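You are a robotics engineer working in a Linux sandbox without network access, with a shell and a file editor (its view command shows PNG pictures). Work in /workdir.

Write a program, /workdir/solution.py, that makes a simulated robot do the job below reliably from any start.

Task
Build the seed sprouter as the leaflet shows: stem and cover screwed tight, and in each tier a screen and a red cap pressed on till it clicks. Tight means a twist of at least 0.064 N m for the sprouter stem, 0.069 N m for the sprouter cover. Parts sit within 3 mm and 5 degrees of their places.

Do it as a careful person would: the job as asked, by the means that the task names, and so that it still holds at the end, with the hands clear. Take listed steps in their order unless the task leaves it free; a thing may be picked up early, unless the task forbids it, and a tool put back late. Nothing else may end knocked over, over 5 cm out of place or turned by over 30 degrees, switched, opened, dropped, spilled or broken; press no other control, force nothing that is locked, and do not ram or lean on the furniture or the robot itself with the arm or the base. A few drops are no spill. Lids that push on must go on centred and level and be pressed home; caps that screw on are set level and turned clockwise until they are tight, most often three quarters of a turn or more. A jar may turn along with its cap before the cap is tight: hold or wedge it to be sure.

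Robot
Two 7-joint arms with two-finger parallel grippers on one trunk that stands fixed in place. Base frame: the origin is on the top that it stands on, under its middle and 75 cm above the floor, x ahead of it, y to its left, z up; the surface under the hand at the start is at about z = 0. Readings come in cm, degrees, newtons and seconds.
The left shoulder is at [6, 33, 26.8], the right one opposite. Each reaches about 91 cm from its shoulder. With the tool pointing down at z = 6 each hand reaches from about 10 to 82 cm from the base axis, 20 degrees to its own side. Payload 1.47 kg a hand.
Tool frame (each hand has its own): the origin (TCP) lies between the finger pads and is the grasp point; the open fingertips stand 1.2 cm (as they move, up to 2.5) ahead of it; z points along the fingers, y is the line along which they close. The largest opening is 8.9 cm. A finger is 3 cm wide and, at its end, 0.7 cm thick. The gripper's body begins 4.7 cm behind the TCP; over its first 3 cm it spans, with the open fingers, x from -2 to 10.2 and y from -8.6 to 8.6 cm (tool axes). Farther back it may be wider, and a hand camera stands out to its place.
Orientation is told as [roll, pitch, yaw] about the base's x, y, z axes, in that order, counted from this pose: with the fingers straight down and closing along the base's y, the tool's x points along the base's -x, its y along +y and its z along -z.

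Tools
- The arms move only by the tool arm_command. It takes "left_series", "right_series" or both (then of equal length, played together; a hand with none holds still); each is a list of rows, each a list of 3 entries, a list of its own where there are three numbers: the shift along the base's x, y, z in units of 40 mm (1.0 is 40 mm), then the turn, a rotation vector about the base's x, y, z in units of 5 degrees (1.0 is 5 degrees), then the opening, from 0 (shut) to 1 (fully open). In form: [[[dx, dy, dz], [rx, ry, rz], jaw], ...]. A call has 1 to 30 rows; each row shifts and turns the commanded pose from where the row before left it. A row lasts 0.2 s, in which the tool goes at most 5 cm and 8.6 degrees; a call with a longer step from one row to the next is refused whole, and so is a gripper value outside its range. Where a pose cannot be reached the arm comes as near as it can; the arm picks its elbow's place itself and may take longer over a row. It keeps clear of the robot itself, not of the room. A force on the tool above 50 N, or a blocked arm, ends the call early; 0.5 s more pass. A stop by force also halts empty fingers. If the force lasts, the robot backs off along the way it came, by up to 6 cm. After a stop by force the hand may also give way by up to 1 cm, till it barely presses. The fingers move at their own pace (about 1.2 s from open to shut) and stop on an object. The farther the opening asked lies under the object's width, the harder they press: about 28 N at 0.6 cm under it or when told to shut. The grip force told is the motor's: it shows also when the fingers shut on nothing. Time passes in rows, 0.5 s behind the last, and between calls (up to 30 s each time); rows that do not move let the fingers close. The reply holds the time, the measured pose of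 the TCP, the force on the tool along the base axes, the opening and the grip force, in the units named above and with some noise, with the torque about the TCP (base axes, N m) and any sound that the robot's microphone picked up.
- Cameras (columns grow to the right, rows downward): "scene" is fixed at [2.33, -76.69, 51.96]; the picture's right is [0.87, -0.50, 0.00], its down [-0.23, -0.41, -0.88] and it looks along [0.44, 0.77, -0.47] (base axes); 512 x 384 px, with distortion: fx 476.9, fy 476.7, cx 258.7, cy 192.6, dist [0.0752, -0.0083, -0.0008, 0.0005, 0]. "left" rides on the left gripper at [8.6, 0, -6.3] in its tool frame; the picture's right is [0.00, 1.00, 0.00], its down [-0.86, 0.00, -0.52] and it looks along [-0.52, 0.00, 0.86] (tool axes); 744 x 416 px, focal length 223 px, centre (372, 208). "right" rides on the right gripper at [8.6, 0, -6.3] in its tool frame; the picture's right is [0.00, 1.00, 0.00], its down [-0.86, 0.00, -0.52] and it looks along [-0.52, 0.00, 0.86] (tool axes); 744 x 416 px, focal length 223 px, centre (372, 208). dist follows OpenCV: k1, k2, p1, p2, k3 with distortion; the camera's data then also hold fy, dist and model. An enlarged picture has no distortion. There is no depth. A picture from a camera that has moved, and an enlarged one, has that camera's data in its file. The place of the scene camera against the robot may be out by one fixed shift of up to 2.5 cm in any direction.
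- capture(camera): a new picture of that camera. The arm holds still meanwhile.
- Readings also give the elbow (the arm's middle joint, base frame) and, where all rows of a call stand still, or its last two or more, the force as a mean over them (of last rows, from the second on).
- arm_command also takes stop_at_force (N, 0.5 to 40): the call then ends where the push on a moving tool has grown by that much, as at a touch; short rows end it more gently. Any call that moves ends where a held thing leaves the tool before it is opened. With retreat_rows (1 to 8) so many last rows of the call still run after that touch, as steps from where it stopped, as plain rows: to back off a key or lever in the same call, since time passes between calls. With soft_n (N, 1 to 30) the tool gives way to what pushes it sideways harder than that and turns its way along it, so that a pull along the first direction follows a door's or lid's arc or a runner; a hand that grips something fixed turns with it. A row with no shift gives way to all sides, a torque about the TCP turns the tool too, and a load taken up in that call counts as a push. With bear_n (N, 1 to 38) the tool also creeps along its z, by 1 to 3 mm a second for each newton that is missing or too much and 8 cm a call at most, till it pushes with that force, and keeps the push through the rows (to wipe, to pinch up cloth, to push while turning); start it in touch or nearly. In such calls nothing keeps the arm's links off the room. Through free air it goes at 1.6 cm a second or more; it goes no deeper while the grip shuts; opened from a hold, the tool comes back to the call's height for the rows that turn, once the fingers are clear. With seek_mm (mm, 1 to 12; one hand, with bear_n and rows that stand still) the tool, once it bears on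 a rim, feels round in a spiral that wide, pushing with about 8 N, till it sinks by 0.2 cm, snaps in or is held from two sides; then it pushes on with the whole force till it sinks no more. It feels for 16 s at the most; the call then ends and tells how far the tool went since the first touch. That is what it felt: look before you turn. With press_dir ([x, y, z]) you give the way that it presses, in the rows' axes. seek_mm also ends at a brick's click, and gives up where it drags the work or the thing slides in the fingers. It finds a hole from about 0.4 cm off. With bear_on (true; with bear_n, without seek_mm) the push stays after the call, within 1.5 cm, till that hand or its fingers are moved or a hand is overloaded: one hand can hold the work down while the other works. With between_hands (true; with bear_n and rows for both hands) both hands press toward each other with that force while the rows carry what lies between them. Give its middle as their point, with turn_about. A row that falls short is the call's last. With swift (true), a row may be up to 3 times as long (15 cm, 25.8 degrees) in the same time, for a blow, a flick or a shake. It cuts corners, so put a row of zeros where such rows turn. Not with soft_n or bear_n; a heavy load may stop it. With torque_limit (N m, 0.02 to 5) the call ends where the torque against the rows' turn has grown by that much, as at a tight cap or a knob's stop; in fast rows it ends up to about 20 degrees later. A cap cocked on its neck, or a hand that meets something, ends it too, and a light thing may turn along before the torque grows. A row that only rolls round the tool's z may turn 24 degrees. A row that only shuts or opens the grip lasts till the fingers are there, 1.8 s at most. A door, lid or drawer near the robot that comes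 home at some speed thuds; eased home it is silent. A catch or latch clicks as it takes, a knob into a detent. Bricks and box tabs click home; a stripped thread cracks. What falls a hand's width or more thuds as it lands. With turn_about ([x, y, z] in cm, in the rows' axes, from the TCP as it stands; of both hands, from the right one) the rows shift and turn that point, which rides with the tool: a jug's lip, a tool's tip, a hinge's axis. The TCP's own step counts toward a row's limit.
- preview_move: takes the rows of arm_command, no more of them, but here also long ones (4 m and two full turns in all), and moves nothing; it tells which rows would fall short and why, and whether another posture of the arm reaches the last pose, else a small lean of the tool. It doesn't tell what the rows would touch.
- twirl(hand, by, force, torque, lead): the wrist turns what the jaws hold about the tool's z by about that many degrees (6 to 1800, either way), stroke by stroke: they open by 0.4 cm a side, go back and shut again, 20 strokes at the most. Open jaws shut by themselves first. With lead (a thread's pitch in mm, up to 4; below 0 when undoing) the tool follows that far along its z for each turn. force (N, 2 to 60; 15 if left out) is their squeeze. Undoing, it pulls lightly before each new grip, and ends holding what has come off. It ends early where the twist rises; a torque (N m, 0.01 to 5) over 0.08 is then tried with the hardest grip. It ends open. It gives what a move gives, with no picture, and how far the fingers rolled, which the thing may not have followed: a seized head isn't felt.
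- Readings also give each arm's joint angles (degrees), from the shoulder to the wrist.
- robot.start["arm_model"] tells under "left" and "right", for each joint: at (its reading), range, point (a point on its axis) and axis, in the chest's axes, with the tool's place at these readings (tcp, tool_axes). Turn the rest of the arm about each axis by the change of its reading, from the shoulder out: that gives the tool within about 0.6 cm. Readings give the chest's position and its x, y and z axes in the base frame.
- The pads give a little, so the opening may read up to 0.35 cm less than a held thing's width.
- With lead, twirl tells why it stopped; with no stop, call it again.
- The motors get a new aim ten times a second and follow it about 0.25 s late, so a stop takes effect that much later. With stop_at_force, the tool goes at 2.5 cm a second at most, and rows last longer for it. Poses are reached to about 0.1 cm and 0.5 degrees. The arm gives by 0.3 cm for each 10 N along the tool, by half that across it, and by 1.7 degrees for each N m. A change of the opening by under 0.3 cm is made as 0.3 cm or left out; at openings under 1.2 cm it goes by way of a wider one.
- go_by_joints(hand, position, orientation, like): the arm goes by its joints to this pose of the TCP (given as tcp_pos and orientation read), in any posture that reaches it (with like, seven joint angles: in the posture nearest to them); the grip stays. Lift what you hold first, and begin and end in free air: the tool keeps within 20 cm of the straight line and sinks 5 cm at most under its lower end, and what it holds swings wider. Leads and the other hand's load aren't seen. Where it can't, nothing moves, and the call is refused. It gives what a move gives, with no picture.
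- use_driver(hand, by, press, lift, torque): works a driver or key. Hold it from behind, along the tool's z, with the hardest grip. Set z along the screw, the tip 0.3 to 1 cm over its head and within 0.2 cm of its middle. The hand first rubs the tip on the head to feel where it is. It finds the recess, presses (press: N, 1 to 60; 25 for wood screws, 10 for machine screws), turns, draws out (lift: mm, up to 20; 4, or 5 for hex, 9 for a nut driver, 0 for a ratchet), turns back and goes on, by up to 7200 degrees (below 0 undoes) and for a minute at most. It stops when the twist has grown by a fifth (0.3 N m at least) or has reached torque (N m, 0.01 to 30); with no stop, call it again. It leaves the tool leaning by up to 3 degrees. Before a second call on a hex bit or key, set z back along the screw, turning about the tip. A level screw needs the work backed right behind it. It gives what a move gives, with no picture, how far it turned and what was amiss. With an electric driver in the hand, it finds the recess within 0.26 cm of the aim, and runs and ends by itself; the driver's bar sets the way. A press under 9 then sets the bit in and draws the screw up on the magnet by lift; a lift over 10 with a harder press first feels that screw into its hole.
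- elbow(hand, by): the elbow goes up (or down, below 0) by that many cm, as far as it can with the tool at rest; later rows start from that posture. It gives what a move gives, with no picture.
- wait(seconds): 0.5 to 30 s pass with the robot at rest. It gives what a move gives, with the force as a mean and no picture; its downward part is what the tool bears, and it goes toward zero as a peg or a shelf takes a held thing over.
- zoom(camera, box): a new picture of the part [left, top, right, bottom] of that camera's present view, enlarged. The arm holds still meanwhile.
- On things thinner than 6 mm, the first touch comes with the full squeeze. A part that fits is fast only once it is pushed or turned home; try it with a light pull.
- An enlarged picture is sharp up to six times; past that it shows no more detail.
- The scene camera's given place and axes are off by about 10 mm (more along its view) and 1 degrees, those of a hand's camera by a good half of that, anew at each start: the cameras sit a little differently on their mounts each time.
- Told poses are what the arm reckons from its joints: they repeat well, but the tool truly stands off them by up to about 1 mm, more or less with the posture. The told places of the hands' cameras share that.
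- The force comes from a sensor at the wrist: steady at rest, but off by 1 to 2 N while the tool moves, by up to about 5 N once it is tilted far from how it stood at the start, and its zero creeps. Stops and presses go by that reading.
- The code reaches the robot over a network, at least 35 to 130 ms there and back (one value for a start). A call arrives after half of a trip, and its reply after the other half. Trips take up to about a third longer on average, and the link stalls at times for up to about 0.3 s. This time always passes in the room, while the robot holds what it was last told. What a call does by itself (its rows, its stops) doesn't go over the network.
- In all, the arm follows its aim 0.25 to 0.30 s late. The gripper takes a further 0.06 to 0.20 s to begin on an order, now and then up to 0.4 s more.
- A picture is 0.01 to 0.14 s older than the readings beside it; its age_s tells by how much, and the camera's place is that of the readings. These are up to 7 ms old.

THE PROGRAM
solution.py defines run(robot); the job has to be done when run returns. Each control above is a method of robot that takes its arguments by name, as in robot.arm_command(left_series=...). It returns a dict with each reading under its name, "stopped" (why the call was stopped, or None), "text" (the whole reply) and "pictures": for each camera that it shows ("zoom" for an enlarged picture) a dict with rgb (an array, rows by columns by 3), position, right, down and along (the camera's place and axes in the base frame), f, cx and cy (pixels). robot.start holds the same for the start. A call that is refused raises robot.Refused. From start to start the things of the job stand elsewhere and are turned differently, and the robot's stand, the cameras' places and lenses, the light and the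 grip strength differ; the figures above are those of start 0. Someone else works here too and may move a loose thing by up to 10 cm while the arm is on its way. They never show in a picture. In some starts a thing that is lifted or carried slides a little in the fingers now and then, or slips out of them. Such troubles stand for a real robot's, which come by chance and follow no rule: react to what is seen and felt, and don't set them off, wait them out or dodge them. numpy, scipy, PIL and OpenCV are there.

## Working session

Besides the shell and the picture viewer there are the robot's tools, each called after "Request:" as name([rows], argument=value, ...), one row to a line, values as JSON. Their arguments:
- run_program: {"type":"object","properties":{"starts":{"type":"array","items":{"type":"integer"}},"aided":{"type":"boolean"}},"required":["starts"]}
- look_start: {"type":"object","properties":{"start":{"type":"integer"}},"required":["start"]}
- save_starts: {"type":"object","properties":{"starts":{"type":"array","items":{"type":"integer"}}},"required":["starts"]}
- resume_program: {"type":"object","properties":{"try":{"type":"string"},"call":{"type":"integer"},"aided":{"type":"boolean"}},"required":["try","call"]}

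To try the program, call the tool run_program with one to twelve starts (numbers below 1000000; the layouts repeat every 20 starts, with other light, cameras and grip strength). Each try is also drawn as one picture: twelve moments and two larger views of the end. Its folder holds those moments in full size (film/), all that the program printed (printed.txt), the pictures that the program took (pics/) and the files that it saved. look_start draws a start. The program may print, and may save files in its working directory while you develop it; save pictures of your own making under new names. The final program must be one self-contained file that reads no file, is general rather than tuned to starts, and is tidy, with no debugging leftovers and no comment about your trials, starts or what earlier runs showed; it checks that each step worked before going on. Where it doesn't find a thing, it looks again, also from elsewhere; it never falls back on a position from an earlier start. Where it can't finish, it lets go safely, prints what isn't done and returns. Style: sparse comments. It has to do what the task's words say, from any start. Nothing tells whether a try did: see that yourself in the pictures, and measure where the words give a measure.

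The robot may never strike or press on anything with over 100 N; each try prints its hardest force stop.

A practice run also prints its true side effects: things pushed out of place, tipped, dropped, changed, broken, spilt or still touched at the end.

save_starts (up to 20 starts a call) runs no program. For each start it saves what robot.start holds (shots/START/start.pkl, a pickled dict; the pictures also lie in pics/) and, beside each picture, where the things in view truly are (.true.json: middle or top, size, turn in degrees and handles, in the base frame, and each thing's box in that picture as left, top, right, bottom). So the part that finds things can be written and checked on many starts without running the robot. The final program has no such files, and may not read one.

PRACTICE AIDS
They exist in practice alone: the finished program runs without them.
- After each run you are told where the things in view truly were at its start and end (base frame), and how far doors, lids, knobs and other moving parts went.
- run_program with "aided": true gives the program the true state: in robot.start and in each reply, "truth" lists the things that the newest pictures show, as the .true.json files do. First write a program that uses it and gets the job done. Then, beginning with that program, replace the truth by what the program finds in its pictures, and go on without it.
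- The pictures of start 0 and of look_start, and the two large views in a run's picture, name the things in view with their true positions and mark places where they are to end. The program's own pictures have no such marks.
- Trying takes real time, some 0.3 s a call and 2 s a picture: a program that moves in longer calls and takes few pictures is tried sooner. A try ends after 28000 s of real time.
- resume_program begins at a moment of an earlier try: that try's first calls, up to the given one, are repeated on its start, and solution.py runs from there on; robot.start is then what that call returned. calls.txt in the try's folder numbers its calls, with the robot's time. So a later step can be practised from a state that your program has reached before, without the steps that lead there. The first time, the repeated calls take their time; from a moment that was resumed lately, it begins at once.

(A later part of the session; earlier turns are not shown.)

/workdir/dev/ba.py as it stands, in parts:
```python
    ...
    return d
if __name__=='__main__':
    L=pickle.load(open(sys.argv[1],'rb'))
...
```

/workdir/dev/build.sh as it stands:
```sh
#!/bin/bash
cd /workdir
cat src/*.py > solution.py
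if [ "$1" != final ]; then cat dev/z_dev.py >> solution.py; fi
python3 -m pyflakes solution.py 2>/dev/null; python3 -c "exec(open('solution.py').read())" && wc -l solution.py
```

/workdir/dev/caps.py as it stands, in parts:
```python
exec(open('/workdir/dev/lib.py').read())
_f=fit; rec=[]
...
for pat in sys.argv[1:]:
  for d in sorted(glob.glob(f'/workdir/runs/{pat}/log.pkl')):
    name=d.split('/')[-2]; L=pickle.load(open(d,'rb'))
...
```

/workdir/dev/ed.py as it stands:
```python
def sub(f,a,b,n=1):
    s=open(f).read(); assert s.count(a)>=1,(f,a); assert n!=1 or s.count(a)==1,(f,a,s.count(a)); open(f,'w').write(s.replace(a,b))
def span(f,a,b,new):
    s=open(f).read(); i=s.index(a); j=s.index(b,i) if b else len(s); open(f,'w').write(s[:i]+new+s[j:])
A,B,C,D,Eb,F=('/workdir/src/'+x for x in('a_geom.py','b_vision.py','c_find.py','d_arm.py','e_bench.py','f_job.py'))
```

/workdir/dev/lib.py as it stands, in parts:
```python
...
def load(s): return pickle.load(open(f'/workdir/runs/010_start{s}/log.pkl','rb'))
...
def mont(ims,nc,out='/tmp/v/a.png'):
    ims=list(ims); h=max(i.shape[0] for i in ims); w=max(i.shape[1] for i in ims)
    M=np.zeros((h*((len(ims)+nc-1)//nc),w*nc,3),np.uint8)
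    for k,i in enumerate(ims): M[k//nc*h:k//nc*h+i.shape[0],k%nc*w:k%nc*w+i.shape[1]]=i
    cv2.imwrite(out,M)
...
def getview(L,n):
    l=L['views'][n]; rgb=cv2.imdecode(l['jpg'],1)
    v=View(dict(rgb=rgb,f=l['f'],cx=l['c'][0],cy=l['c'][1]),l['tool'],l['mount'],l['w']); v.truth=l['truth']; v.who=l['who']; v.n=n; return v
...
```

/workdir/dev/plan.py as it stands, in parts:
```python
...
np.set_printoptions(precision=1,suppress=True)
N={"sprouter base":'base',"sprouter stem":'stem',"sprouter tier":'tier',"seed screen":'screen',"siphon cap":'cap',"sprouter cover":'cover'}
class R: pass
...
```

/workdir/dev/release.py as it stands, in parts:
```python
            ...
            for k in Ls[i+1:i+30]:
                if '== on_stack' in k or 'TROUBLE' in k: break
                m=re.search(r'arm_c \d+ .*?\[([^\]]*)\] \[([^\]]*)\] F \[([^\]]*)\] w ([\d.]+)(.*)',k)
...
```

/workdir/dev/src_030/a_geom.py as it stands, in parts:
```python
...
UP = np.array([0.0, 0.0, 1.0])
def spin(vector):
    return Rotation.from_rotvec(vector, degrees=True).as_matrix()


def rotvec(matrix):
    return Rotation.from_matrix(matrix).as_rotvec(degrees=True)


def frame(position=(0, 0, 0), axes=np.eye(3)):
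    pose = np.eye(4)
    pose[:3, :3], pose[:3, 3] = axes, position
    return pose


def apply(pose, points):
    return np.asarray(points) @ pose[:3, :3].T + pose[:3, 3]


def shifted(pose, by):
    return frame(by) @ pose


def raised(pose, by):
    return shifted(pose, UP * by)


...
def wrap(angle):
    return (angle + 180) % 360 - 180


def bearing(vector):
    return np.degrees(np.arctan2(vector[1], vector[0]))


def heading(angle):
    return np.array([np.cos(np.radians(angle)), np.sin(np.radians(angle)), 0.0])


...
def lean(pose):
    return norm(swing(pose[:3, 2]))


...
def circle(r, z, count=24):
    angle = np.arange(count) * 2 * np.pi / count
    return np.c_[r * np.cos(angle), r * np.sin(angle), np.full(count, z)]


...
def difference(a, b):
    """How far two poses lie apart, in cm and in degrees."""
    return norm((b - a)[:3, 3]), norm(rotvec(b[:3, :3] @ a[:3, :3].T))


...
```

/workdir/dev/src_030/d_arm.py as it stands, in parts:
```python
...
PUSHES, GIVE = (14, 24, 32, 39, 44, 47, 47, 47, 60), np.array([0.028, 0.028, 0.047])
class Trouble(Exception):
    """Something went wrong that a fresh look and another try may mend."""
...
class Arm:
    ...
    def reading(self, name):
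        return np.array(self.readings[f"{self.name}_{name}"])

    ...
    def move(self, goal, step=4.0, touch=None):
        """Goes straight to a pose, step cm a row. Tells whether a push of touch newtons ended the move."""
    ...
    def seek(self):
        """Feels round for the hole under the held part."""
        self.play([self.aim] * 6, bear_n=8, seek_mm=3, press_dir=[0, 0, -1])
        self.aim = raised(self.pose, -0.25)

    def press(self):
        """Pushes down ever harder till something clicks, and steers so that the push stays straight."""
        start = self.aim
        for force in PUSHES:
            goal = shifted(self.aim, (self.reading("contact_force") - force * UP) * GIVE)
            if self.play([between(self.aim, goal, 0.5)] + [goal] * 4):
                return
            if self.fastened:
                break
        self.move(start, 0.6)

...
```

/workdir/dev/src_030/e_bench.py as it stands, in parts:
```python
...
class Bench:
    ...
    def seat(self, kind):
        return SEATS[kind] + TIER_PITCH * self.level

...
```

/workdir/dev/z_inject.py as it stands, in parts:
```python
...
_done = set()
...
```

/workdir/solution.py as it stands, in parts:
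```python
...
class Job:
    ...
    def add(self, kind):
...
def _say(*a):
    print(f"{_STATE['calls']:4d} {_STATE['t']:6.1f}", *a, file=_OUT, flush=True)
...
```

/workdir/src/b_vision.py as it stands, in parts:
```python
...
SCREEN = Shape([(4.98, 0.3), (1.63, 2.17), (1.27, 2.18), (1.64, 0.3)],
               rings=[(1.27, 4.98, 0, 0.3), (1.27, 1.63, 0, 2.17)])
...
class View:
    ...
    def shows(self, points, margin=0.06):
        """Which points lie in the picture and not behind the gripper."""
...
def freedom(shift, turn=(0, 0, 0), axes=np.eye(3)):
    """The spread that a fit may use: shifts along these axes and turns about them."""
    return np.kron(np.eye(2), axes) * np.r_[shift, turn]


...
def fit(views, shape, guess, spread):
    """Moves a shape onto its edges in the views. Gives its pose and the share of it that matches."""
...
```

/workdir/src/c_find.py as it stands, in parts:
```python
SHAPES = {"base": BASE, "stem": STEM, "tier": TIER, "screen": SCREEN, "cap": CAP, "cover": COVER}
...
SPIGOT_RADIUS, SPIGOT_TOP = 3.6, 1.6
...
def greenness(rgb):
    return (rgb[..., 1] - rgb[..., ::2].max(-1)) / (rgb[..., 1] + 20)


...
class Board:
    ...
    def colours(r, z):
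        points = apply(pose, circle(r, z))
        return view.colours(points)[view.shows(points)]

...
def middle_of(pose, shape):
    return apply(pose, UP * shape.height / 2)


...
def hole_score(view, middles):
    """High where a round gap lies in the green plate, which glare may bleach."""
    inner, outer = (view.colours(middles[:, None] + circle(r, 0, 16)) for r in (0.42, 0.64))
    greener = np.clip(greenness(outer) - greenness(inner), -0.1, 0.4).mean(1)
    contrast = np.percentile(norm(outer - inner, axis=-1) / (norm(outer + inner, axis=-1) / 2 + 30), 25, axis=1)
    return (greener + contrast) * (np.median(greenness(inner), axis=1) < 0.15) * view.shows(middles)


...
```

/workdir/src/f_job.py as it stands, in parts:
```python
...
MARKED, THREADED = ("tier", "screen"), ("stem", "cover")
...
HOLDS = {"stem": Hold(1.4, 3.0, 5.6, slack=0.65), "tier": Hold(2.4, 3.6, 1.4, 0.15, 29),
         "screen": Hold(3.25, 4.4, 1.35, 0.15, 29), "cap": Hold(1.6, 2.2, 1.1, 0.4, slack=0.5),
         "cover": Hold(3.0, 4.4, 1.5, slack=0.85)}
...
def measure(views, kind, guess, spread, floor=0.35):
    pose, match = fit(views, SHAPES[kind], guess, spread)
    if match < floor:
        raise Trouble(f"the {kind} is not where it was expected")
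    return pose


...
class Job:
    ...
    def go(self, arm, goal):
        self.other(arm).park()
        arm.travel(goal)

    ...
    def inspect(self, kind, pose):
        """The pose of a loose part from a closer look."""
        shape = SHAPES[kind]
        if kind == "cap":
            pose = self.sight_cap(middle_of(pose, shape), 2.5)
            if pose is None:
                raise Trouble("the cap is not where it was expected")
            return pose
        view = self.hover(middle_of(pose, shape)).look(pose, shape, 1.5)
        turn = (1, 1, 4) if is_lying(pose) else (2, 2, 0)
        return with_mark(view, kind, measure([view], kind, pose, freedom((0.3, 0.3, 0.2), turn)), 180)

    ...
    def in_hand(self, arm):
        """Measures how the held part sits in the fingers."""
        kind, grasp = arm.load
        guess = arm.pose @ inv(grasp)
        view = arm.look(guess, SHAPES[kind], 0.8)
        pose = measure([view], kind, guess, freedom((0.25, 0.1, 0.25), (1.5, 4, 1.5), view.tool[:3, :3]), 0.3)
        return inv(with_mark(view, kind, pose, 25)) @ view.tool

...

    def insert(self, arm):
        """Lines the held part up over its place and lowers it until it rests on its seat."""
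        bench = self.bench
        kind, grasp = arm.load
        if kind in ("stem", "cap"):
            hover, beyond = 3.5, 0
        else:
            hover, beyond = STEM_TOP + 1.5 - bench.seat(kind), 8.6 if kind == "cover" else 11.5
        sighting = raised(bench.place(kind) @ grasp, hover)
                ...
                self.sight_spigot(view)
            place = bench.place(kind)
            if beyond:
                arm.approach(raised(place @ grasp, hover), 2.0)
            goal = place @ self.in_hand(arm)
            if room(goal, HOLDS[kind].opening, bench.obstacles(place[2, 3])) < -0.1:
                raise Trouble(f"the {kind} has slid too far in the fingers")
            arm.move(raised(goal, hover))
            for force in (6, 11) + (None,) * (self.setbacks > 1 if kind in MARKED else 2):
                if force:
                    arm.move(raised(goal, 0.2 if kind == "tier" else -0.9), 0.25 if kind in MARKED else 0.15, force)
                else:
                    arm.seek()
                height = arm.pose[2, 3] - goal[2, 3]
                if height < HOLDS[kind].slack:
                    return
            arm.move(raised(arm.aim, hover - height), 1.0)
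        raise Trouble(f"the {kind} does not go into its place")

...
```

```bash
cd /workdir; grep -n "on_stack screen\|find_mark screen\|== insert" runs/033_start54/dev.txt | cut -c1-200 | tail -14; cat > dev/holes.py <<'E'
exec(open('/workdir/dev/lib.py').read())
def items(pats):
  for pat in pats:
    for d in sorted(glob.glob(f'/workdir/runs/{pat}/log.pkl')):
        name=d.split('/')[-2]; L=pickle.load(open(d,'rb'))
        for i,f in enumerate(L['fits']):
            if f['kind']=='screen' and f['match']>.55:
                v=getview(L,f['views'][0]); ts=[t for t in v.truth or [] if t['name']=='seed screen']
                if not ts: continue
                t=min(ts,key=lambda t:norm(middle_of(f['pose'],SCREEN)-t['centre']))
                if norm(middle_of(f['pose'],SCREEN)-t['centre'])>.5: continue
                who=[w for w in f['who'] if w in('in_hand','pick','inspect','on_stack')][-1]
                yield name,i,who,v,f['pose'],t
def margin(scorer,v,pose,t):
    angles=np.arange(-180,180,.5); ring=SPIGOT_RADIUS*np.array([heading(a) for a in angles])
    s=scorer(v,apply(pose,ring+.3*UP)); off=wrap(angles+bearing(pose[:3,0])-(t['yaw']-90))
    near=np.abs(off)<6
    w=np.maximum(s-.6*s[near].max(),0)*(np.abs(off-off[near][s[near].argmax()])<8)+1e-12
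    return s[near].max()-s[np.abs(off)>15].max(), np.average(off,weights=w)
if __name__=='__main__':
    ims=[]
    for name,i,who,v,pose,t in items(sys.argv[1:]):
        m,e=margin(hole_score,v,pose,t)
        if m<.15 or who=='in_hand': print(name,i,who,round(m,2),round(e,1))
        if m<.15:
            c=apply(frame(pose[:3,3],pose[:3,:3]@spin(UP*(t['yaw']-90-bearing(pose[:3,0])))),[3.6,0,.3])
            g=np.stack(np.meshgrid(np.linspace(-1.3,1.3,150),np.linspace(-1.3,1.3,150),[0],indexing='ij'),-1)[:,:,0]
            im=v.colours(c+g@pose[:3,:3].T).astype(np.uint8)[...,::-1].copy(); cv2.putText(im,f"{name[-2:]} {who[:4]} {m:.2f}",(2,12),0,.45,(255,0,0),1); ims.append(im)
    mont(ims,6)
E
python3 dev/holes.py '033*' '026*' '030*' | tr '\n' ';'
```

```text
460: 388  843.6 FIT 69 on_stack screen v [82] m 0.46 d [0.3  0.06 0.18] turn 1.8 err [0.21 0.05 4.5 ] true [35.1, 0.1, 8.3] yaw -92.0 tilt 0
464: 391  851.5   -> find_mark screen v 83 dir 92.7
470: 395  861.6   -> find_mark screen v 84 dir 92.7
475: 399  868.4 == insert right
483: 405  882.4   -> find_mark screen v 86 dir 178.9
488: 409  892.0 == on_stack screen right
493: 414  896.5 FIT 75 on_stack screen v [88] m 0.81 d [-0.06  0.06  0.05] turn 0.6 err [-0.    0.02  0.01] true [35.0, 0.1, 11.3] yaw -89.0 tilt 0
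494: 414  896.5 FIT 76 on_stack screen v [88] m 0.80 d [-0.07  0.06 -1.24] turn 0.4 err [-0.01  0.01  0.03] true [35.0, 0.1, 11.3] yaw -89.0 tilt 0
505: 424  913.7 == on_stack screen
509: 428  929.5 FIT 78 on_stack screen v [94] m 0.85 d [-0.08  0.06  0.03] turn 0.2 err [-0.05  0.08  0.03] true [35.0, 0.1, 11.3] yaw -89.0 tilt 0
510: 428  929.5 FIT 79 on_stack screen v [94] m 0.86 d [-0.08  0.06 -1.26] turn 0.2 err [-0.05  0.08  0.04] true [35.0, 0.1, 11.3] yaw -89.0 tilt 0
511: 428  929.5   -> find_mark screen v 94 dir 181.6
541: 455  993.4 == insert left
574: 482 1045.5 == insert left
033_start54 27 in_hand 0.09 0.3;033_start54 46 in_hand 0.19 0.3;033_start54 66 in_hand 0.04 1.5;033_start54 73 in_hand 0.13 -0.1;033_start54 75 on_stack 0.04 0.3;033_start54 76 on_stack 0.04 0.7;033_start55 27 in_hand 0.13 -0.2;033_start55 54 in_hand 0.25 -0.5;033_start55 81 in_hand 0.24 -0.5;033_start57 27 in_hand 0.27 0.1;033_start57 46 in_hand 0.22 0.1;033_start57 65 in_hand 0.29 -0.1;033_start58 27 in_hand 0.39 -0.3;033_start58 46 in_hand 0.37 0.3;033_start58 68 in_hand 0.24 -0.7;026_start27 27 in_hand 0.25 -0.0;026_start27 47 in_hand 0.29 0.3;026_start27 67 in_hand 0.32 -0.4;026_start31 27 in_hand 0.38 -0.0;026_start31 47 in_hand 0.51 -0.1;026_start31 66 in_hand 0.38 -0.9;026_start38 27 in_hand 0.51 0.0;026_start38 46 in_hand 0.42 0.4;026_start38 66 in_hand 0.28 -0.4;030_start54 27 in_hand 0.28 0.2;030_start54 57 in_hand 0.5 -0.7;030_start54 87 in_hand 0.14 0.2;030_start55 27 in_hand 0.56 0.3;030_start55 29 in_hand 0.51 0.1;030_start55 31 in_hand 0.53 0.2;030_start56 27 in_hand 0.54 0.3;
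```

View /tmp/v/a.png

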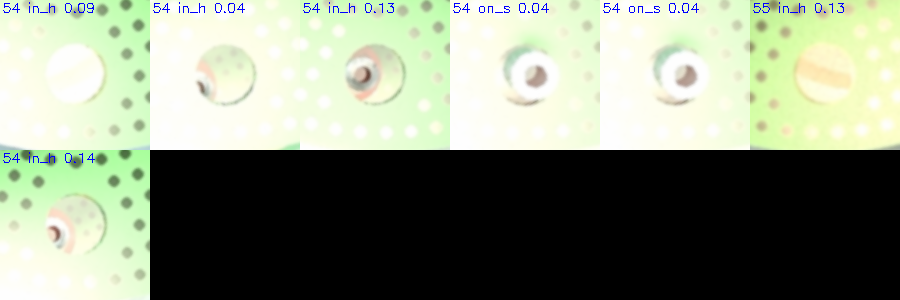

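```bash
cd /workdir; cat > /tmp/h.py <<'E'
import sys
src=open('/workdir/dev/holes.py').read().split("if __name__")[0]; exec(src)
def mk(pc,wr,norm_local):
    def sc(view,middles):
        inner,rim,outer=(view.colours(middles[:,None]+circle(r,0,24)) for r in (0.42,0.52,0.64))
        greener=np.clip(greenness(outer)-greenness(inner),-0.1,0.4).mean(1)
        level=norm(outer+inner,axis=-1)/2+30
        step=np.maximum(norm(outer-inner,axis=-1),wr*norm(outer+inner-2*rim,axis=-1)/2)/level
        c=np.percentile(step,pc,axis=1)
        if norm_local:
            a,b=(view.colours(middles[:,None]+circle(r,0,24)) for r in (0.72,0.92))
            c=c-norm_local*np.percentile(norm(a-b,axis=-1)/level,pc,axis=1)
        return (greener+c)*(np.median(greenness(inner),axis=1)<0.15)*view.shows(middles)
    return sc
V={'old':hole_score,'a':mk(25,1,0),'b':mk(25,2,0),'c':mk(40,2,0),'d':mk(40,2,1),'e':mk(50,2,1),'f':mk(40,3,1)}
R={k:[] for k in V}
for name,i,who,v,pose,t in items(['033*','026*','030*','029*']):
    for k,s in V.items(): R[k].append(margin(s,v,pose,t))
for k,r in R.items():
    r=np.array(r); print(k,len(r),np.sort(r[:,0])[:10].round(2),'err rms',r[:,1].std().round(2),np.abs(r[:,1]).max().round(1))
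E
python3 /tmp/h.py; cat > /tmp/ih.py <<'E'
exec(open('/workdir/dev/lib.py').read())
M={}
for d in sorted(glob.glob('/workdir/runs/0[23]*/log.pkl')):
    name=d.split('/')[-2]
    if name<'026': continue
    L=pickle.load(open(d,'rb'))
    for i,f in enumerate(L['fits']):
        if 'in_hand' in f['who']:
            M.setdefault(f['kind'],[]).append(round(f['match'],2))
            dd=difference(f['pose'],f['guess'])
            if dd[1]>1.7 or dd[0]>.4:
                v=getview(L,f['views'][0]); g=f['guess']; sh=SHAPES[f['kind']]
                loc=(inv(v.tool)@f['pose'])[:3,3]-(inv(v.tool)@g)[:3,3]; rot=v.tool[:3,:3].T@rotvec(f['pose'][:3,:3]@g[:3,:3].T)
                out=[]
                for drop in (0.7,):
                    p,m=fit([v],sh,raised(g,-drop),f['spread']); out.append((round(m,2),(p-g)[:3,3].round(2),round(lean(p),1)))
                p,m=fit([v],sh,g,f['spread']*[1.6,1,1.6,1,1.3,1]); out.append((round(m,2),(p-g)[:3,3].round(2),round(lean(p),1)))
                print(name,i,f['kind'],round(f['match'],2),(f['pose']-g)[:3,3].round(2),rot.round(1),out)
for k,m in M.items(): print(k,len(m),sorted(m)[:8],np.median(m))
E
python3 /tmp/ih.py
```

```text
old 187 [0.04 0.04 0.04 0.09 0.13 0.13 0.14 0.19 0.22 0.24] err rms 0.36 1.5
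a 187 [0.04 0.05 0.06 0.09 0.13 0.17 0.17 0.19 0.21 0.24] err rms 0.32 1.2
b 187 [0.05 0.05 0.09 0.09 0.14 0.18 0.19 0.21 0.22 0.25] err rms 0.33 1.2
c 187 [0.06 0.06 0.09 0.1  0.13 0.18 0.18 0.2  0.22 0.23] err rms 0.38 1.1
d 187 [0.06 0.07 0.1  0.11 0.13 0.19 0.2  0.21 0.23 0.24] err rms 0.39 1.3
e 187 [0.06 0.07 0.09 0.12 0.13 0.18 0.19 0.19 0.23 0.25] err rms 0.41 1.5
f 187 [0.06 0.07 0.11 0.13 0.13 0.2  0.21 0.23 0.23 0.24] err rms 0.39 1.3
026_start31 35 cap 0.82 [ 0.03 -0.   -0.11] [-0.5  2.1  0. ] [(0.82, array([ 0.03, -0.  , -0.12]), np.float64(2.2)), (0.82, array([ 0.03, -0.  , -0.11]), np.float64(2.2))]
028_start43 40 cap 0.78 [-0.03  0.01 -0.23] [-0.3  1.8  0. ] [(0.78, array([-0.02,  0.01, -0.23]), np.float64(1.9)), (0.78, array([-0.03,  0.01, -0.23]), np.float64(1.9))]
028_start48 67 cap 0.8 [ 0.02 -0.05 -0.09] [ 0.3  2.5 -0. ] [(0.8, array([ 0.02, -0.05, -0.09]), np.float64(2.5)), (0.8, array([ 0.02, -0.05, -0.09]), np.float64(2.5))]
028_start52 67 cap 0.82 [-0.04 -0.01 -0.08] [-0.2  2.1  0. ] [(0.82, array([-0.04, -0.01, -0.08]), np.float64(2.0)), (0.82, array([-0.04, -0.01, -0.08]), np.float64(2.0))]
029_start48 36 cap 0.85 [ 0.07  0.   -0.26] [ 0.  2. -0.] [(0.85, array([ 0.07,  0.  , -0.27]), np.float64(2.1)), (0.86, array([ 0.07,  0.  , -0.27]), np.float64(2.1))]
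029_start48 58 cap 0.78 [-0.09  0.   -0.26] [ 0.3  2.7 -0. ] [(0.78, array([-0.08,  0.  , -0.26]), np.float64(2.7)), (0.78, array([-0.09,  0.  , -0.26]), np.float64(2.7))]
029_start52 15 stem 0.69 [ 0.   -0.15 -0.06] [-0.5  1.6  0. ] [(0.56, array([-0.31, -0.45, -0.76]), np.float64(5.8)), (0.68, array([-0.  , -0.15, -0.06]), np.float64(1.5))]
030_start54 73 cap 0.9 [-0.07  0.06 -0.46] [-0.1  1.   0. ] [(0.9, array([-0.07,  0.06, -0.46]), np.float64(0.9)), (0.9, array([-0.07,  0.06, -0.46]), np.float64(0.9))]
030_start55 27 screen 0.81 [ 0.28  0.14 -0.06] [-0.  3.  0.] [(0.81, array([ 0.28,  0.14, -0.06]), np.float64(2.9)), (0.81, array([ 0.28,  0.14, -0.06]), np.float64(2.9))]
030_start55 29 screen 0.81 [ 0.26  0.13 -0.06] [0. 3. 0.] [(0.81, array([ 0.26,  0.13, -0.06]), np.float64(2.8)), (0.81, array([ 0.26,  0.13, -0.06]), np.float64(2.8))]
030_start55 31 screen 0.81 [ 0.26  0.19 -0.07] [-0.   2.9  0. ] [(0.81, array([ 0.26,  0.19, -0.08]), np.float64(2.7)), (0.81, array([ 0.26,  0.19, -0.08]), np.float64(2.7))]
033_start54 66 screen 0.76 [ 0.33 -0.1  -0.43] [-0.1 -3.4 -0.1] [(0.76, array([ 0.33, -0.1 , -0.44]), np.float64(3.5)), (0.76, array([ 0.33, -0.1 , -0.43]), np.float64(3.4))]
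033_start55 41 tier 0.63 [ 0.16  0.06 -0.46] [0.  0.5 0. ] [(0.62, array([ 0.16,  0.06, -0.46]), np.float64(0.4)), (0.63, array([ 0.16,  0.06, -0.46]), np.float64(0.4))]
033_start55 47 screen 0.46 [ 0.38 -0.09 -0.36] [-0.7  1.6 -0.4] [(0.53, array([ 0.33, -0.18, -0.58]), np.float64(4.3)), (0.85, array([ 0.81, -0.31, -0.96]), np.float64(6.9))]
033_start57 73 cap 0.78 [-0.05  0.   -0.09] [-0.3  2.9  0. ] [(0.78, array([-0.05,  0.  , -0.09]), np.float64(2.8)), (0.77, array([-0.05,  0.  , -0.09]), np.float64(2.8))]
stem 20 [0.61, 0.65, 0.66, 0.66, 0.66, 0.68, 0.68, 0.69] 0.695
tier 44 [0.55, 0.57, 0.57, 0.57, 0.59, 0.6, 0.6, 0.61] 0.68
screen 44 [0.46, 0.76, 0.78, 0.79, 0.8, 0.8, 0.8, 0.81] 0.84
cap 34 [0.76, 0.77, 0.78, 0.78, 0.78, 0.78, 0.79, 0.79] 0.82
cover 7 [0.58, 0.59, 0.6, 0.62, 0.63, 0.63, 0.64] 0.62
```

```bash
cd /workdir; python3 - <<'E'
exec(open('dev/ed.py').read())
span(C,'''    inner, outer = (view.colours(middles''','''    return (greener + contrast)''','''    inner, rim, outer = (view.colours(middles[:, None] + circle(r, 0)) for r in (0.42, 0.52, 0.64))
    greener = np.clip(greenness(outer) - greenness(inner), -0.1, 0.4).mean(1)
    edge = np.maximum(norm(outer - inner, axis=-1), norm(outer + inner - 2 * rim, axis=-1))
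    contrast = np.percentile(edge / (norm(outer + inner, axis=-1) / 2 + 30), 40, axis=1)
''')
sub(F,'freedom((0.25, 0.1, 0.25), (1.5, 4, 1.5), view.tool[:3, :3]), 0.3)','freedom((0.4, 0.1, 0.4), (1.5, 5, 1.5), view.tool[:3, :3]), 0.4)')
sub(F,'''                raise Trouble("the cap is not where it was expected")
            return pose
''','''                raise Trouble("the cap is not where it was expected")
            middle = middle_of(pose, shape)
            gap = self.bench.board.level(middle) + shape.radius - middle[2]
            return raised(pose, gap) if abs(gap) < 0.4 and abs(lean(pose) - 90) < 5 else pose
''')
span(F,'''            for force in (6, 11) + (None,)''','''        raise Trouble(f"the {kind} does not go into its place")''','''            zero = arm.reading("contact_force")
            if self.lower(arm, kind, goal):
                return arm.relax(zero)
            arm.move(raised(arm.aim, goal[2, 3] + hover - arm.aim[2, 3]), 1.0)
''')
sub(F,'''    def insert(self, arm):''','''    def lower(self, arm, kind, goal):
        """Lets the held part down and feels for its way if it is caught. Tells whether it has reached its seat."""
        def height():
            return arm.pose[2, 3] - goal[2, 3]

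        def push(spot, force):
            arm.move(raised(spot, 0.2 if kind == "tier" else -0.9), 0.25 if kind in MARKED else 0.15, force)
            return height() < HOLDS[kind].slack

        if push(goal, 6) or push(goal, 11):
            return True
        if kind == "cap":
            # Rubbing on the spigot would turn the stack, so the cap is lifted between touches.
            for angle in range(0, 360, 60):
                spot = shifted(goal, 0.16 * heading(angle))
                arm.move(raised(spot, height() + 0.3))
                if push(spot, 7):
                    return True
        for _ in range(2 if kind in THREADED else self.setbacks > 1):
            arm.seek()
            if height() < HOLDS[kind].slack:
                return True
        return False

    def insert(self, arm):''')
sub(D,'''    def press(self):''','''    def relax(self, zero):
        """Gives way to a push from the side, which would turn the held part as it is let go."""
        push = (self.reading("contact_force") - zero) * [1, 1, 0]
        if norm(push) > 1.2:
            self.move(shifted(self.aim, push * GIVE))

    def press(self):''')
E
sed -n '/def insert/,/def take_hold/p' src/f_job.py; cat > /tmp/ih.py <<'E'
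exec(open('/workdir/dev/lib.py').read())
n=0
for d in sorted(glob.glob('/workdir/runs/0[23]*/log.pkl')):
    name=d.split('/')[-2]
    if name<'026': continue
    L=pickle.load(open(d,'rb'))
    for i,f in enumerate(L['fits']):
        if 'in_hand' in f['who']:
            v=getview(L,f['views'][0]); g=f['guess']; sh=SHAPES[f['kind']]; n+=1
            p,m=fit([v],sh,g,freedom((0.4, 0.1, 0.4), (1.5, 5, 1.5), v.tool[:3, :3])); dd=difference(p,f['pose'])
            if dd[0]>.04 or dd[1]>.5: print(name,i,f['kind'],round(f['match'],2),round(m,2),np.round(dd,2))
print(n)
E
python3 /tmp/ih.py; grep -h -A8 "in_hand \(stem\|cover\)" runs/033*/dev.txt | grep -v "FIT\|==" | cut -c1-170 | head -30
```

```text
    def insert(self, arm):
        """Lines the held part up over its place and lowers it until it rests on its seat."""
        bench = self.bench
        kind, grasp = arm.load
        if kind in ("stem", "cap"):
            hover, beyond = 3.5, 0
        else:
            hover, beyond = STEM_TOP + 1.5 - bench.seat(kind), 8.6 if kind == "cover" else 11.5
        sighting = raised(bench.place(kind) @ grasp, hover)
        sighting = shifted(sighting, -beyond * heading(camera_side(sighting)))
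        self.go(arm, sighting)
        for _ in range(3):
            arm.approach(sighting, 2.0)
            view = arm.look(bench.base, bench.stack_shape())
            self.sight_stack(view)
            if kind in ("screen", "cap"):
                self.sight_spigot(view)
            place = bench.place(kind)
            if beyond:
                arm.approach(raised(place @ grasp, hover), 2.0)
            goal = place @ self.in_hand(arm)
            if room(goal, HOLDS[kind].opening, bench.obstacles(place[2, 3])) < -0.1:
                raise Trouble(f"the {kind} has slid too far in the fingers")
            arm.move(raised(goal, hover))
            zero = arm.reading("contact_force")
            if self.lower(arm, kind, goal):
                return arm.relax(zero)
            arm.move(raised(arm.aim, goal[2, 3] + hover - arm.aim[2, 3]), 1.0)
        raise Trouble(f"the {kind} does not go into its place")

    def take_hold(self, kind, pose):
027_start45 18 stem 0.71 0.71 [0.07 0.72]
028_start48 15 stem 0.65 0.64 [0.16 1.35]
029_start43 15 stem 0.66 0.67 [0.04 0.45]
029_start48 15 stem 0.66 0.64 [0.08 0.69]
033_start54 15 stem 0.72 0.71 [0.06 0.47]
033_start55 47 screen 0.46 0.85 [0.77 8.66]
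149
  51   93.6   l arm_c 2  [35.06  0.17 15.62] [  -0.2   -0.6 -138.5] F [ 0.  -0.2 -0.4] w 1.4
  52   99.2   l arm_c 30 {'stop_at_force': 6} [35.05  0.05 12.39] [  -0.2   -0.4 -138.5] F [-0.4 -0.6  0.4] w 1.4 >> TOUCH25
  53   99.2 YAWS before [('tier', -90.0, 2.4), ('tier', -90.0, 2.4), ('tier', 51.0, 2.4), ('stem', -55.0, 9.3), ('base', -90.0, 3.0)]
  54  108.9   l arm_c 29 {'bear_n': 8, 'torque_limit': 0.045} [34.88  0.   12.31] [-0.2  0.6 -3. ] F [-4.8 -0.4  7. ] w 1.4 T [0.19 0.23 0.02]
  55  110.5   l arm_c 1  [34.88  0.   12.3 ] [-0.1  0.6 -3. ] F [ 0.1 -0.1 -0.1] w 2.94
  56  111.5   l arm_c 2  [34.9   0.07 12.4 ] [ 0.1 -0.1 -3. ] F [ 0.  -0.1 -0.2] w 2.94
  57  115.3   l arm_c 16  [34.93  0.07 12.35] [  0.1  -0.1 -93.8] F [ 0.   0.1 -0.3] w 2.94
--
 489 1058.0   l arm_c 2  [35.04  0.03 19.69] [  -0.1   -0.2 -138.8] F [ 0.   0.5 -0.2] w 3.01
 490 1062.2   l arm_c 25 {'stop_at_force': 6} [34.99 -0.03 17.59] [  -0.2   -0.2 -138.8] F [-0.8  0.   0.7] w 3.01 >> TOUCH18
 491 1062.2 YAWS before [('tier', -90.0, 5.4), ('tier', -90.0, 11.4), ('tier', -92.0, 8.4), ('cover', -49.0, 15.1), ('base', -90.0, 3.0)]
 492 1068.7   l arm_c 29 {'bear_n': 8, 'torque_limit': 0.045} [35.04 -0.03 17.51] [ 0.   0.1 -3.4] F [-3.3  1.9  7.9] w 3.01 T [0.01 0.09 0.01]
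 493 1070.3   l arm_c 1  [35.03 -0.03 17.51] [ 0.   0.  -3.4] F [-0.1  0.6  0.3] w 4.37
 494 1071.3   l arm_c 2  [35.01  0.09 17.3 ] [ 0.   0.  -3.4] F [0.  0.4 0.5] w 4.37
 495 1075.1   l arm_c 16  [35.02  0.04 17.25] [  0.    0.1 -93.4] F [-0.1  0.8  0.1] w 4.37
--
  52  103.8   r arm_c 2  [34.98 -0.   15.3 ] [ -0.2   0.5 138.8] F [ 0.1 -0.2 -0.1] w 1.41
  53  109.3   r arm_c 30 {'stop_at_force': 6} [35.02 -0.01 12.19] [  0.    0.4 138.8] F [-0.5 -0.5  1. ] w 1.41 >> TOUCH24
  54  109.3 YAWS before [('tier', -96.0, 2.4), ('tier', 147.0, 2.4), ('tier', -88.0, 2.4), ('stem', -131.0, 9.3), ('base', -90.0, 3.0)]
  55  112.2   r arm_c 8 {'bear_n': 8, 'torque_limit': 0.045} [35.02 -0.   12.18] [ 0.   0.5 93.8] F [-1.1 -2.9  6.7] w 1.41 T [-0.09  0.03  0.01]
  56  113.9   r arm_c 1  [35.02 -0.01 12.17] [ 0.   0.4 93.8] F [0.  0.4 0.3] w 2.94
  57  114.9   r arm_c 2  [35.03 -0.01 12.33] [ 0.   0.1 93.9] F [0.1 0.2 0.3] w 2.94
  58  118.8   r arm_c 16  [35.02 -0.01 12.38] [0.2 0.1 3.5] F [ 0.3 -0.1  0.6] w 2.94
--
 556 1256.1   l arm_c 2  [35.08 -0.29 19.52] [   0.2    0.2 -139.1] F [-0.5 -0.4 -0.2] w 2.94
 557 1260.4   l arm_c 26 {'stop_at_force': 6} [35.08 -0.29 17.48] [   0.1    0.2 -139.1] F [-0.4 -0.1  0.7] w 2.94 >> TOUCH18
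 558 1260.4 YAWS before [('tier', -93.0, 5.4), ('tier', -92.0, 8.4), ('tier', -87.0, 11.4), ('cover', -85.0, 15.1), ('base', -94.0, 3.0)]
 559 1267.0   l arm_c 29 {'bear_n': 8, 'torque_limit': 0.045} [34.97 -0.36 17.4 ] [ 0.   0.  -4.3] F [-5.5  2.5  7. ] w 2.94 T [ 0.07  0.03 -0.02]
 560 1268.7   l arm_c 1  [34.96 -0.35 17.39] [ 0.   0.  -4.3] F [-0.2 -0.3  0.3] w 4.35
 561 1269.8   l arm_c 2  [35.05 -0.4  17.25] [ 0.   0.  -4.3] F [-0.4 -0.4  0.3] w 4.35
```

```bash
cd /workdir; python3 - <<'E'
exec(open('dev/ed.py').read())
sub(F,'''        pose = measure([view], kind, guess, freedom((0.4, 0.1, 0.4), (1.5, 5, 1.5), view.tool[:3, :3]), 0.4)
''','''        slide, turn = (0.4, 5) if kind in MARKED else (0.25, 4)
        pose = measure([view], kind, guess, freedom((slide, 0.1, slide), (1.5, turn, 1.5), view.tool[:3, :3]))
''')
E
cat dev/z_inject.py; dev/build.sh; awk 'length>120' src/*.py
```

```text
# ---- fault injection ----
_pick = Job.pick
_done = set()
def _ipick(self, arm, kind, pose, grasp):
    _pick(self, arm, kind, pose, grasp)
    key = (kind, self.bench.level)
    if key in INJECT and key not in _done:
        _done.add(key)
        up, tilt = INJECT[key]
        _say('INJECT', key, up, tilt)
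        arm.move(raised(arm.aim, up), 1.5)
        if tilt:
            arm.move(frame(arm.aim[:3, 3], spin(arm.aim[:3, 1] * tilt) @ arm.aim[:3, :3]))
        arm.grip(arm.width + 1.5)
        arm.move(raised(arm.aim, 6), 2)
        arm.grip(0)
        raise Trouble("injected slip")
Job.pick = _ipick
_add = Job.add
def _iadd(self, kind):
    if len(self.bench.stack) >= STOP_AFTER:
        raise Trouble("test ends")
    _add(self, kind)
Job.add = _iadd
_inh = Job.in_hand
def _iinh(self, arm):
    key = ('over', arm.load[0], self.bench.level)
    if key in INJECT and key not in _done:
        _done.add(key)
        _say('INJECT', key)
        arm.move(shifted(arm.aim, INJECT[key]), 1.5)
        arm.grip(arm.width + 1.5)
        arm.move(raised(arm.aim, 5), 2)
        arm.grip(0)
        raise Trouble("injected slip")
    return _inh(self, arm)
Job.in_hand = _iinh
_fetch = Job.fetch
def _ifetch(self, kind, pose):
    key = ('flip', kind, self.bench.level)
    if key in INJECT and key not in _done and is_lying(pose):
        _done.add(key)
        global set_down_pose
        grasp = rod_grasp('cap', INJECT[key][0], 0, 0, -15)
        arm = max(self.arms, key=lambda a: a.ease(pose @ grasp))
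        if arm.ease(pose @ grasp) > 0:
            _say('INJECT', key)
            _pick(self, arm, kind, pose, grasp)
            old = set_down_pose
            set_down_pose = lambda s, g: frame(UP * 1.2, pointing(0, INJECT[key][1]) @ g[:3, :3].T) @ frame(-UP)
            try: self.put_down(arm)
            finally: set_down_pose = old
            raise Trouble("injected flip")
    return _fetch(self, kind, pose)
Job.fetch = _ifetch
1628 solution.py
```

```bash
cd /workdir; cat dev/z_inject.py >> solution.py; cat >> solution.py <<'E'
INJECT = {('cover', 3): (4, 0), ('over', 'cover', 3): [0.6, 0.4, 0]}; STOP_AFTER = 99
_lower = Job.lower
def _ilower(self, arm, kind, goal):
    if kind == 'cap':
        off = (0.14, 0.2, 0.26)[self.bench.level] * heading(37 + 115 * self.bench.level)
        if ('off', self.bench.level) not in _done:
            _done.add(('off', self.bench.level)); _say('INJECT offset', off)
            goal = shifted(goal, off); arm.move(shifted(arm.aim, off))
    return _lower(self, arm, kind, goal)
Job.lower = _ilower
E
```

```text
(no output)
```

Request:
run_program(starts=[59,60,61], aided=true)

```text
start 59: the program ran to its end; ended at 1227 s after 579 calls; force stops 0; side effects: none; picture: runs/034_start59/film.png
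truly, at the start (base frame, cm): sprouter tier middle [47.5, 15.5, 2.4], turned -90.0 degrees; seed screen middle [48.8, -7.8, 2.0], turned 91.0 degrees; sprouter tier middle [47.5, 30.0, 2.4], turned -90.0 degrees; seed screen middle [44.8, -31.3, 2.0], turned 92.0 degrees; sprouter tier middle [25.8, 28.2, 2.4], turned -176.0 degrees; seed screen middle [33.0, -28.5, 2.0], turned -90.0 degrees; sprouter stem middle [49.5, 0.0, 6.0], turned -90.0 degrees; siphon cap middle [32.5, -14.9, 1.7], turned -107.0 degrees; siphon cap middle [21.7, -23.6, 0.8], turned -17.0 degrees; siphon cap middle [36.9, -9.1, 1.7], turned 124.0 degrees; sprouter cover middle [32.5, 15.5, 2.5], turned -90.0 degrees; sprouter base middle [35.0, 0.0, 3.0], turned -90.0 degrees; sprouter work board middle [40.0, 0.0, 1.1], turned -90.0 degrees; sprouter leaflet middle [68.5, -4.1, 13.3], turned -93.0 degrees
truly, at the end (base frame, cm): sprouter tier middle [35.2, 0.0, 5.4], turned -88.0 degrees; seed screen middle [35.3, 0.0, 5.3], turned -88.0 degrees; sprouter tier middle [35.2, -0.1, 11.4], turned -90.0 degrees; seed screen middle [35.3, -0.1, 11.3], turned -90.0 degrees; sprouter tier middle [35.1, -0.1, 8.4], turned -89.0 degrees; seed screen middle [35.2, -0.2, 8.3], turned -88.0 degrees; sprouter stem middle [35.2, 0.0, 9.0], turned -131.0 degrees; siphon cap middle [31.5, -0.1, 8.5], turned 13.0 degrees; siphon cap middle [31.6, -0.1, 11.5], turned -11.0 degrees; siphon cap middle [31.6, -0.1, 5.5], turned -7.0 degrees; sprouter cover middle [36.3, 0.6, 15.5], turned -49.0 degrees
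Looking again: injected slip.
Looking again: injected slip.
Looking again: no loose cover was found.
Looking again: no loose cover was found.
Looking again: no loose cover was found.
Looking again: no loose cover was found.
Looking again: no loose cover was found.
Stopped: the cover could not be fitted. Not fitted: cover.
calls 579 pics 127 cpu 85 t 1226.8

start 60: the program ran to its end; ended at 1224 s after 583 calls; force stops 0; side effects: none; picture: runs/034_start60/film.png
truly, at the start (base frame, cm): sprouter tier middle [47.5, 15.5, 2.4], turned -90.0 degrees; seed screen middle [42.0, -14.3, 2.0], turned -178.0 degrees; sprouter tier middle [51.2, 33.5, 2.4], turned 82.0 degrees; seed screen middle [48.5, -29.8, 2.0], turned -18.0 degrees; sprouter tier middle [27.8, 29.9, 2.4], turned -98.0 degrees; seed screen middle [21.5, -18.8, 1.6], turned 94.0 degrees; sprouter stem middle [49.5, 0.0, 6.0], turned -90.0 degrees; siphon cap middle [22.4, -30.2, 0.8], turned -172.0 degrees; siphon cap middle [23.9, -10.0, 0.8], turned 88.0 degrees; siphon cap middle [50.3, -7.7, 1.7], turned -175.0 degrees; sprouter cover middle [32.5, 15.5, 2.5], turned -90.0 degrees; sprouter leaflet middle [68.9, -4.2, 13.3], turned -93.0 degrees; sprouter base middle [35.0, 0.0, 3.0], turned -90.0 degrees; sprouter work board middle [40.0, 0.0, 1.1], turned -90.0 degrees
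truly, at the end (base frame, cm): sprouter tier middle [35.3, 0.0, 5.4], turned -89.0 degrees; seed screen middle [35.2, 0.0, 5.3], turned -89.0 degrees; sprouter tier middle [35.2, 0.0, 11.4], turned -87.0 degrees; seed screen middle [35.3, 0.1, 11.3], turned -87.0 degrees; sprouter tier middle [35.2, 0.0, 8.4], turned -91.0 degrees; seed screen middle [35.3, 0.0, 8.3], turned -91.0 degrees; sprouter stem middle [35.2, 0.0, 9.0], turned -131.0 degrees; siphon cap middle [31.6, -0.2, 11.5], turned -151.0 degrees; siphon cap middle [31.7, 0.0, 5.5], turned 27.0 degrees; siphon cap middle [31.6, 0.1, 8.5], turned 8.0 degrees; sprouter cover middle [36.4, 0.8, 15.4], turned -49.0 degrees
Looking again: injected slip.
Looking again: injected slip.
Looking again: no loose cover was found.
Looking again: no loose cover was found.
Looking again: no loose cover was found.
Looking again: no loose cover was found.
Looking again: no loose cover was found.
Stopped: the cover could not be fitted. Not fitted: cover.
calls 583 pics 128 cpu 90 t 1223.7

start 61: the program ran to its end; ended at 1100 s after 501 calls; force stops 0; side effects: none; picture: runs/034_start61/film.png
truly, at the start (base frame, cm): sprouter tier middle [49.6, 11.3, 2.4], turned 109.0 degrees; seed screen middle [49.9, -15.4, 2.0], turned -172.0 degrees; sprouter tier middle [54.5, 26.4, 2.4], turned -99.0 degrees; seed screen middle [47.5, -28.5, 2.0], turned -90.0 degrees; sprouter tier middle [28.0, 29.9, 2.4], turned 124.0 degrees; seed screen middle [33.2, -18.5, 2.0], turned -135.0 degrees; sprouter stem middle [49.5, 0.0, 6.0], turned -90.0 degrees; siphon cap middle [22.2, -23.7, 0.8], turned 96.0 degrees; siphon cap middle [20.9, -2.8, 0.8], turned -172.0 degrees; siphon cap middle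 [57.7, -28.8, 0.8], turned 44.0 degrees; sprouter cover middle [32.5, 15.5, 2.5], turned -90.0 degrees; sprouter leaflet middle [67.5, -4.0, 13.3], turned -90.0 degrees; sprouter work board middle [40.0, 0.0, 1.1], turned -90.0 degrees; sprouter base middle [35.0, 0.0, 3.0], turned -90.0 degrees; orange t-shirt middle [73.6, 29.3, 3.2], its own corners (two of the hem, then the upper outer ends) [[75.0, 21.1, 0.2], [73.2, 27.9, 0.2], [83.9, 33.9, 0.1], [66.1, 23.6, 0.1]], the middle of its top edge [76.1, 37.0, 0.6], 19% lying open
truly, at the end (base frame, cm): sprouter tier middle [35.2, 0.1, 5.4], turned -88.0 degrees; seed screen middle [35.1, 0.1, 8.3], turned -91.0 degrees; sprouter tier middle [54.5, 26.4, 2.4], turned -99.0 degrees; seed screen middle [47.5, -28.5, 2.0], turned -90.0 degrees; sprouter tier middle [35.1, 0.1, 8.4], turned -91.0 degrees; seed screen middle [35.3, 0.1, 5.3], turned -88.0 degrees; sprouter stem middle [35.2, 0.1, 9.0], turned -131.0 degrees; siphon cap middle [31.5, 0.1, 8.5], turned -20.0 degrees; siphon cap middle [31.6, 0.0, 5.5], turned 0.0 degrees; siphon cap middle [57.7, -28.8, 0.8], turned 44.0 degrees; sprouter cover middle [32.5, 15.5, 2.5], turned -90.0 degrees
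Looking again: the cap is not where it was expected.
Looking again: the tier's spigot or hole does not show.
Looking again: the tier's spigot or hole does not show.
Looking again: the tier's spigot or hole does not show.
Looking again: the tier's spigot or hole does not show.
Looking again: the tier's spigot or hole does not show.
Looking again: the tier's spigot or hole does not show.
Looking again: the tier's spigot or hole does not show.
Stopped: the tier could not be fitted. Not fitted: tier, screen, cap, cover.
calls 501 pics 116 cpu 99 t 1100.0
```

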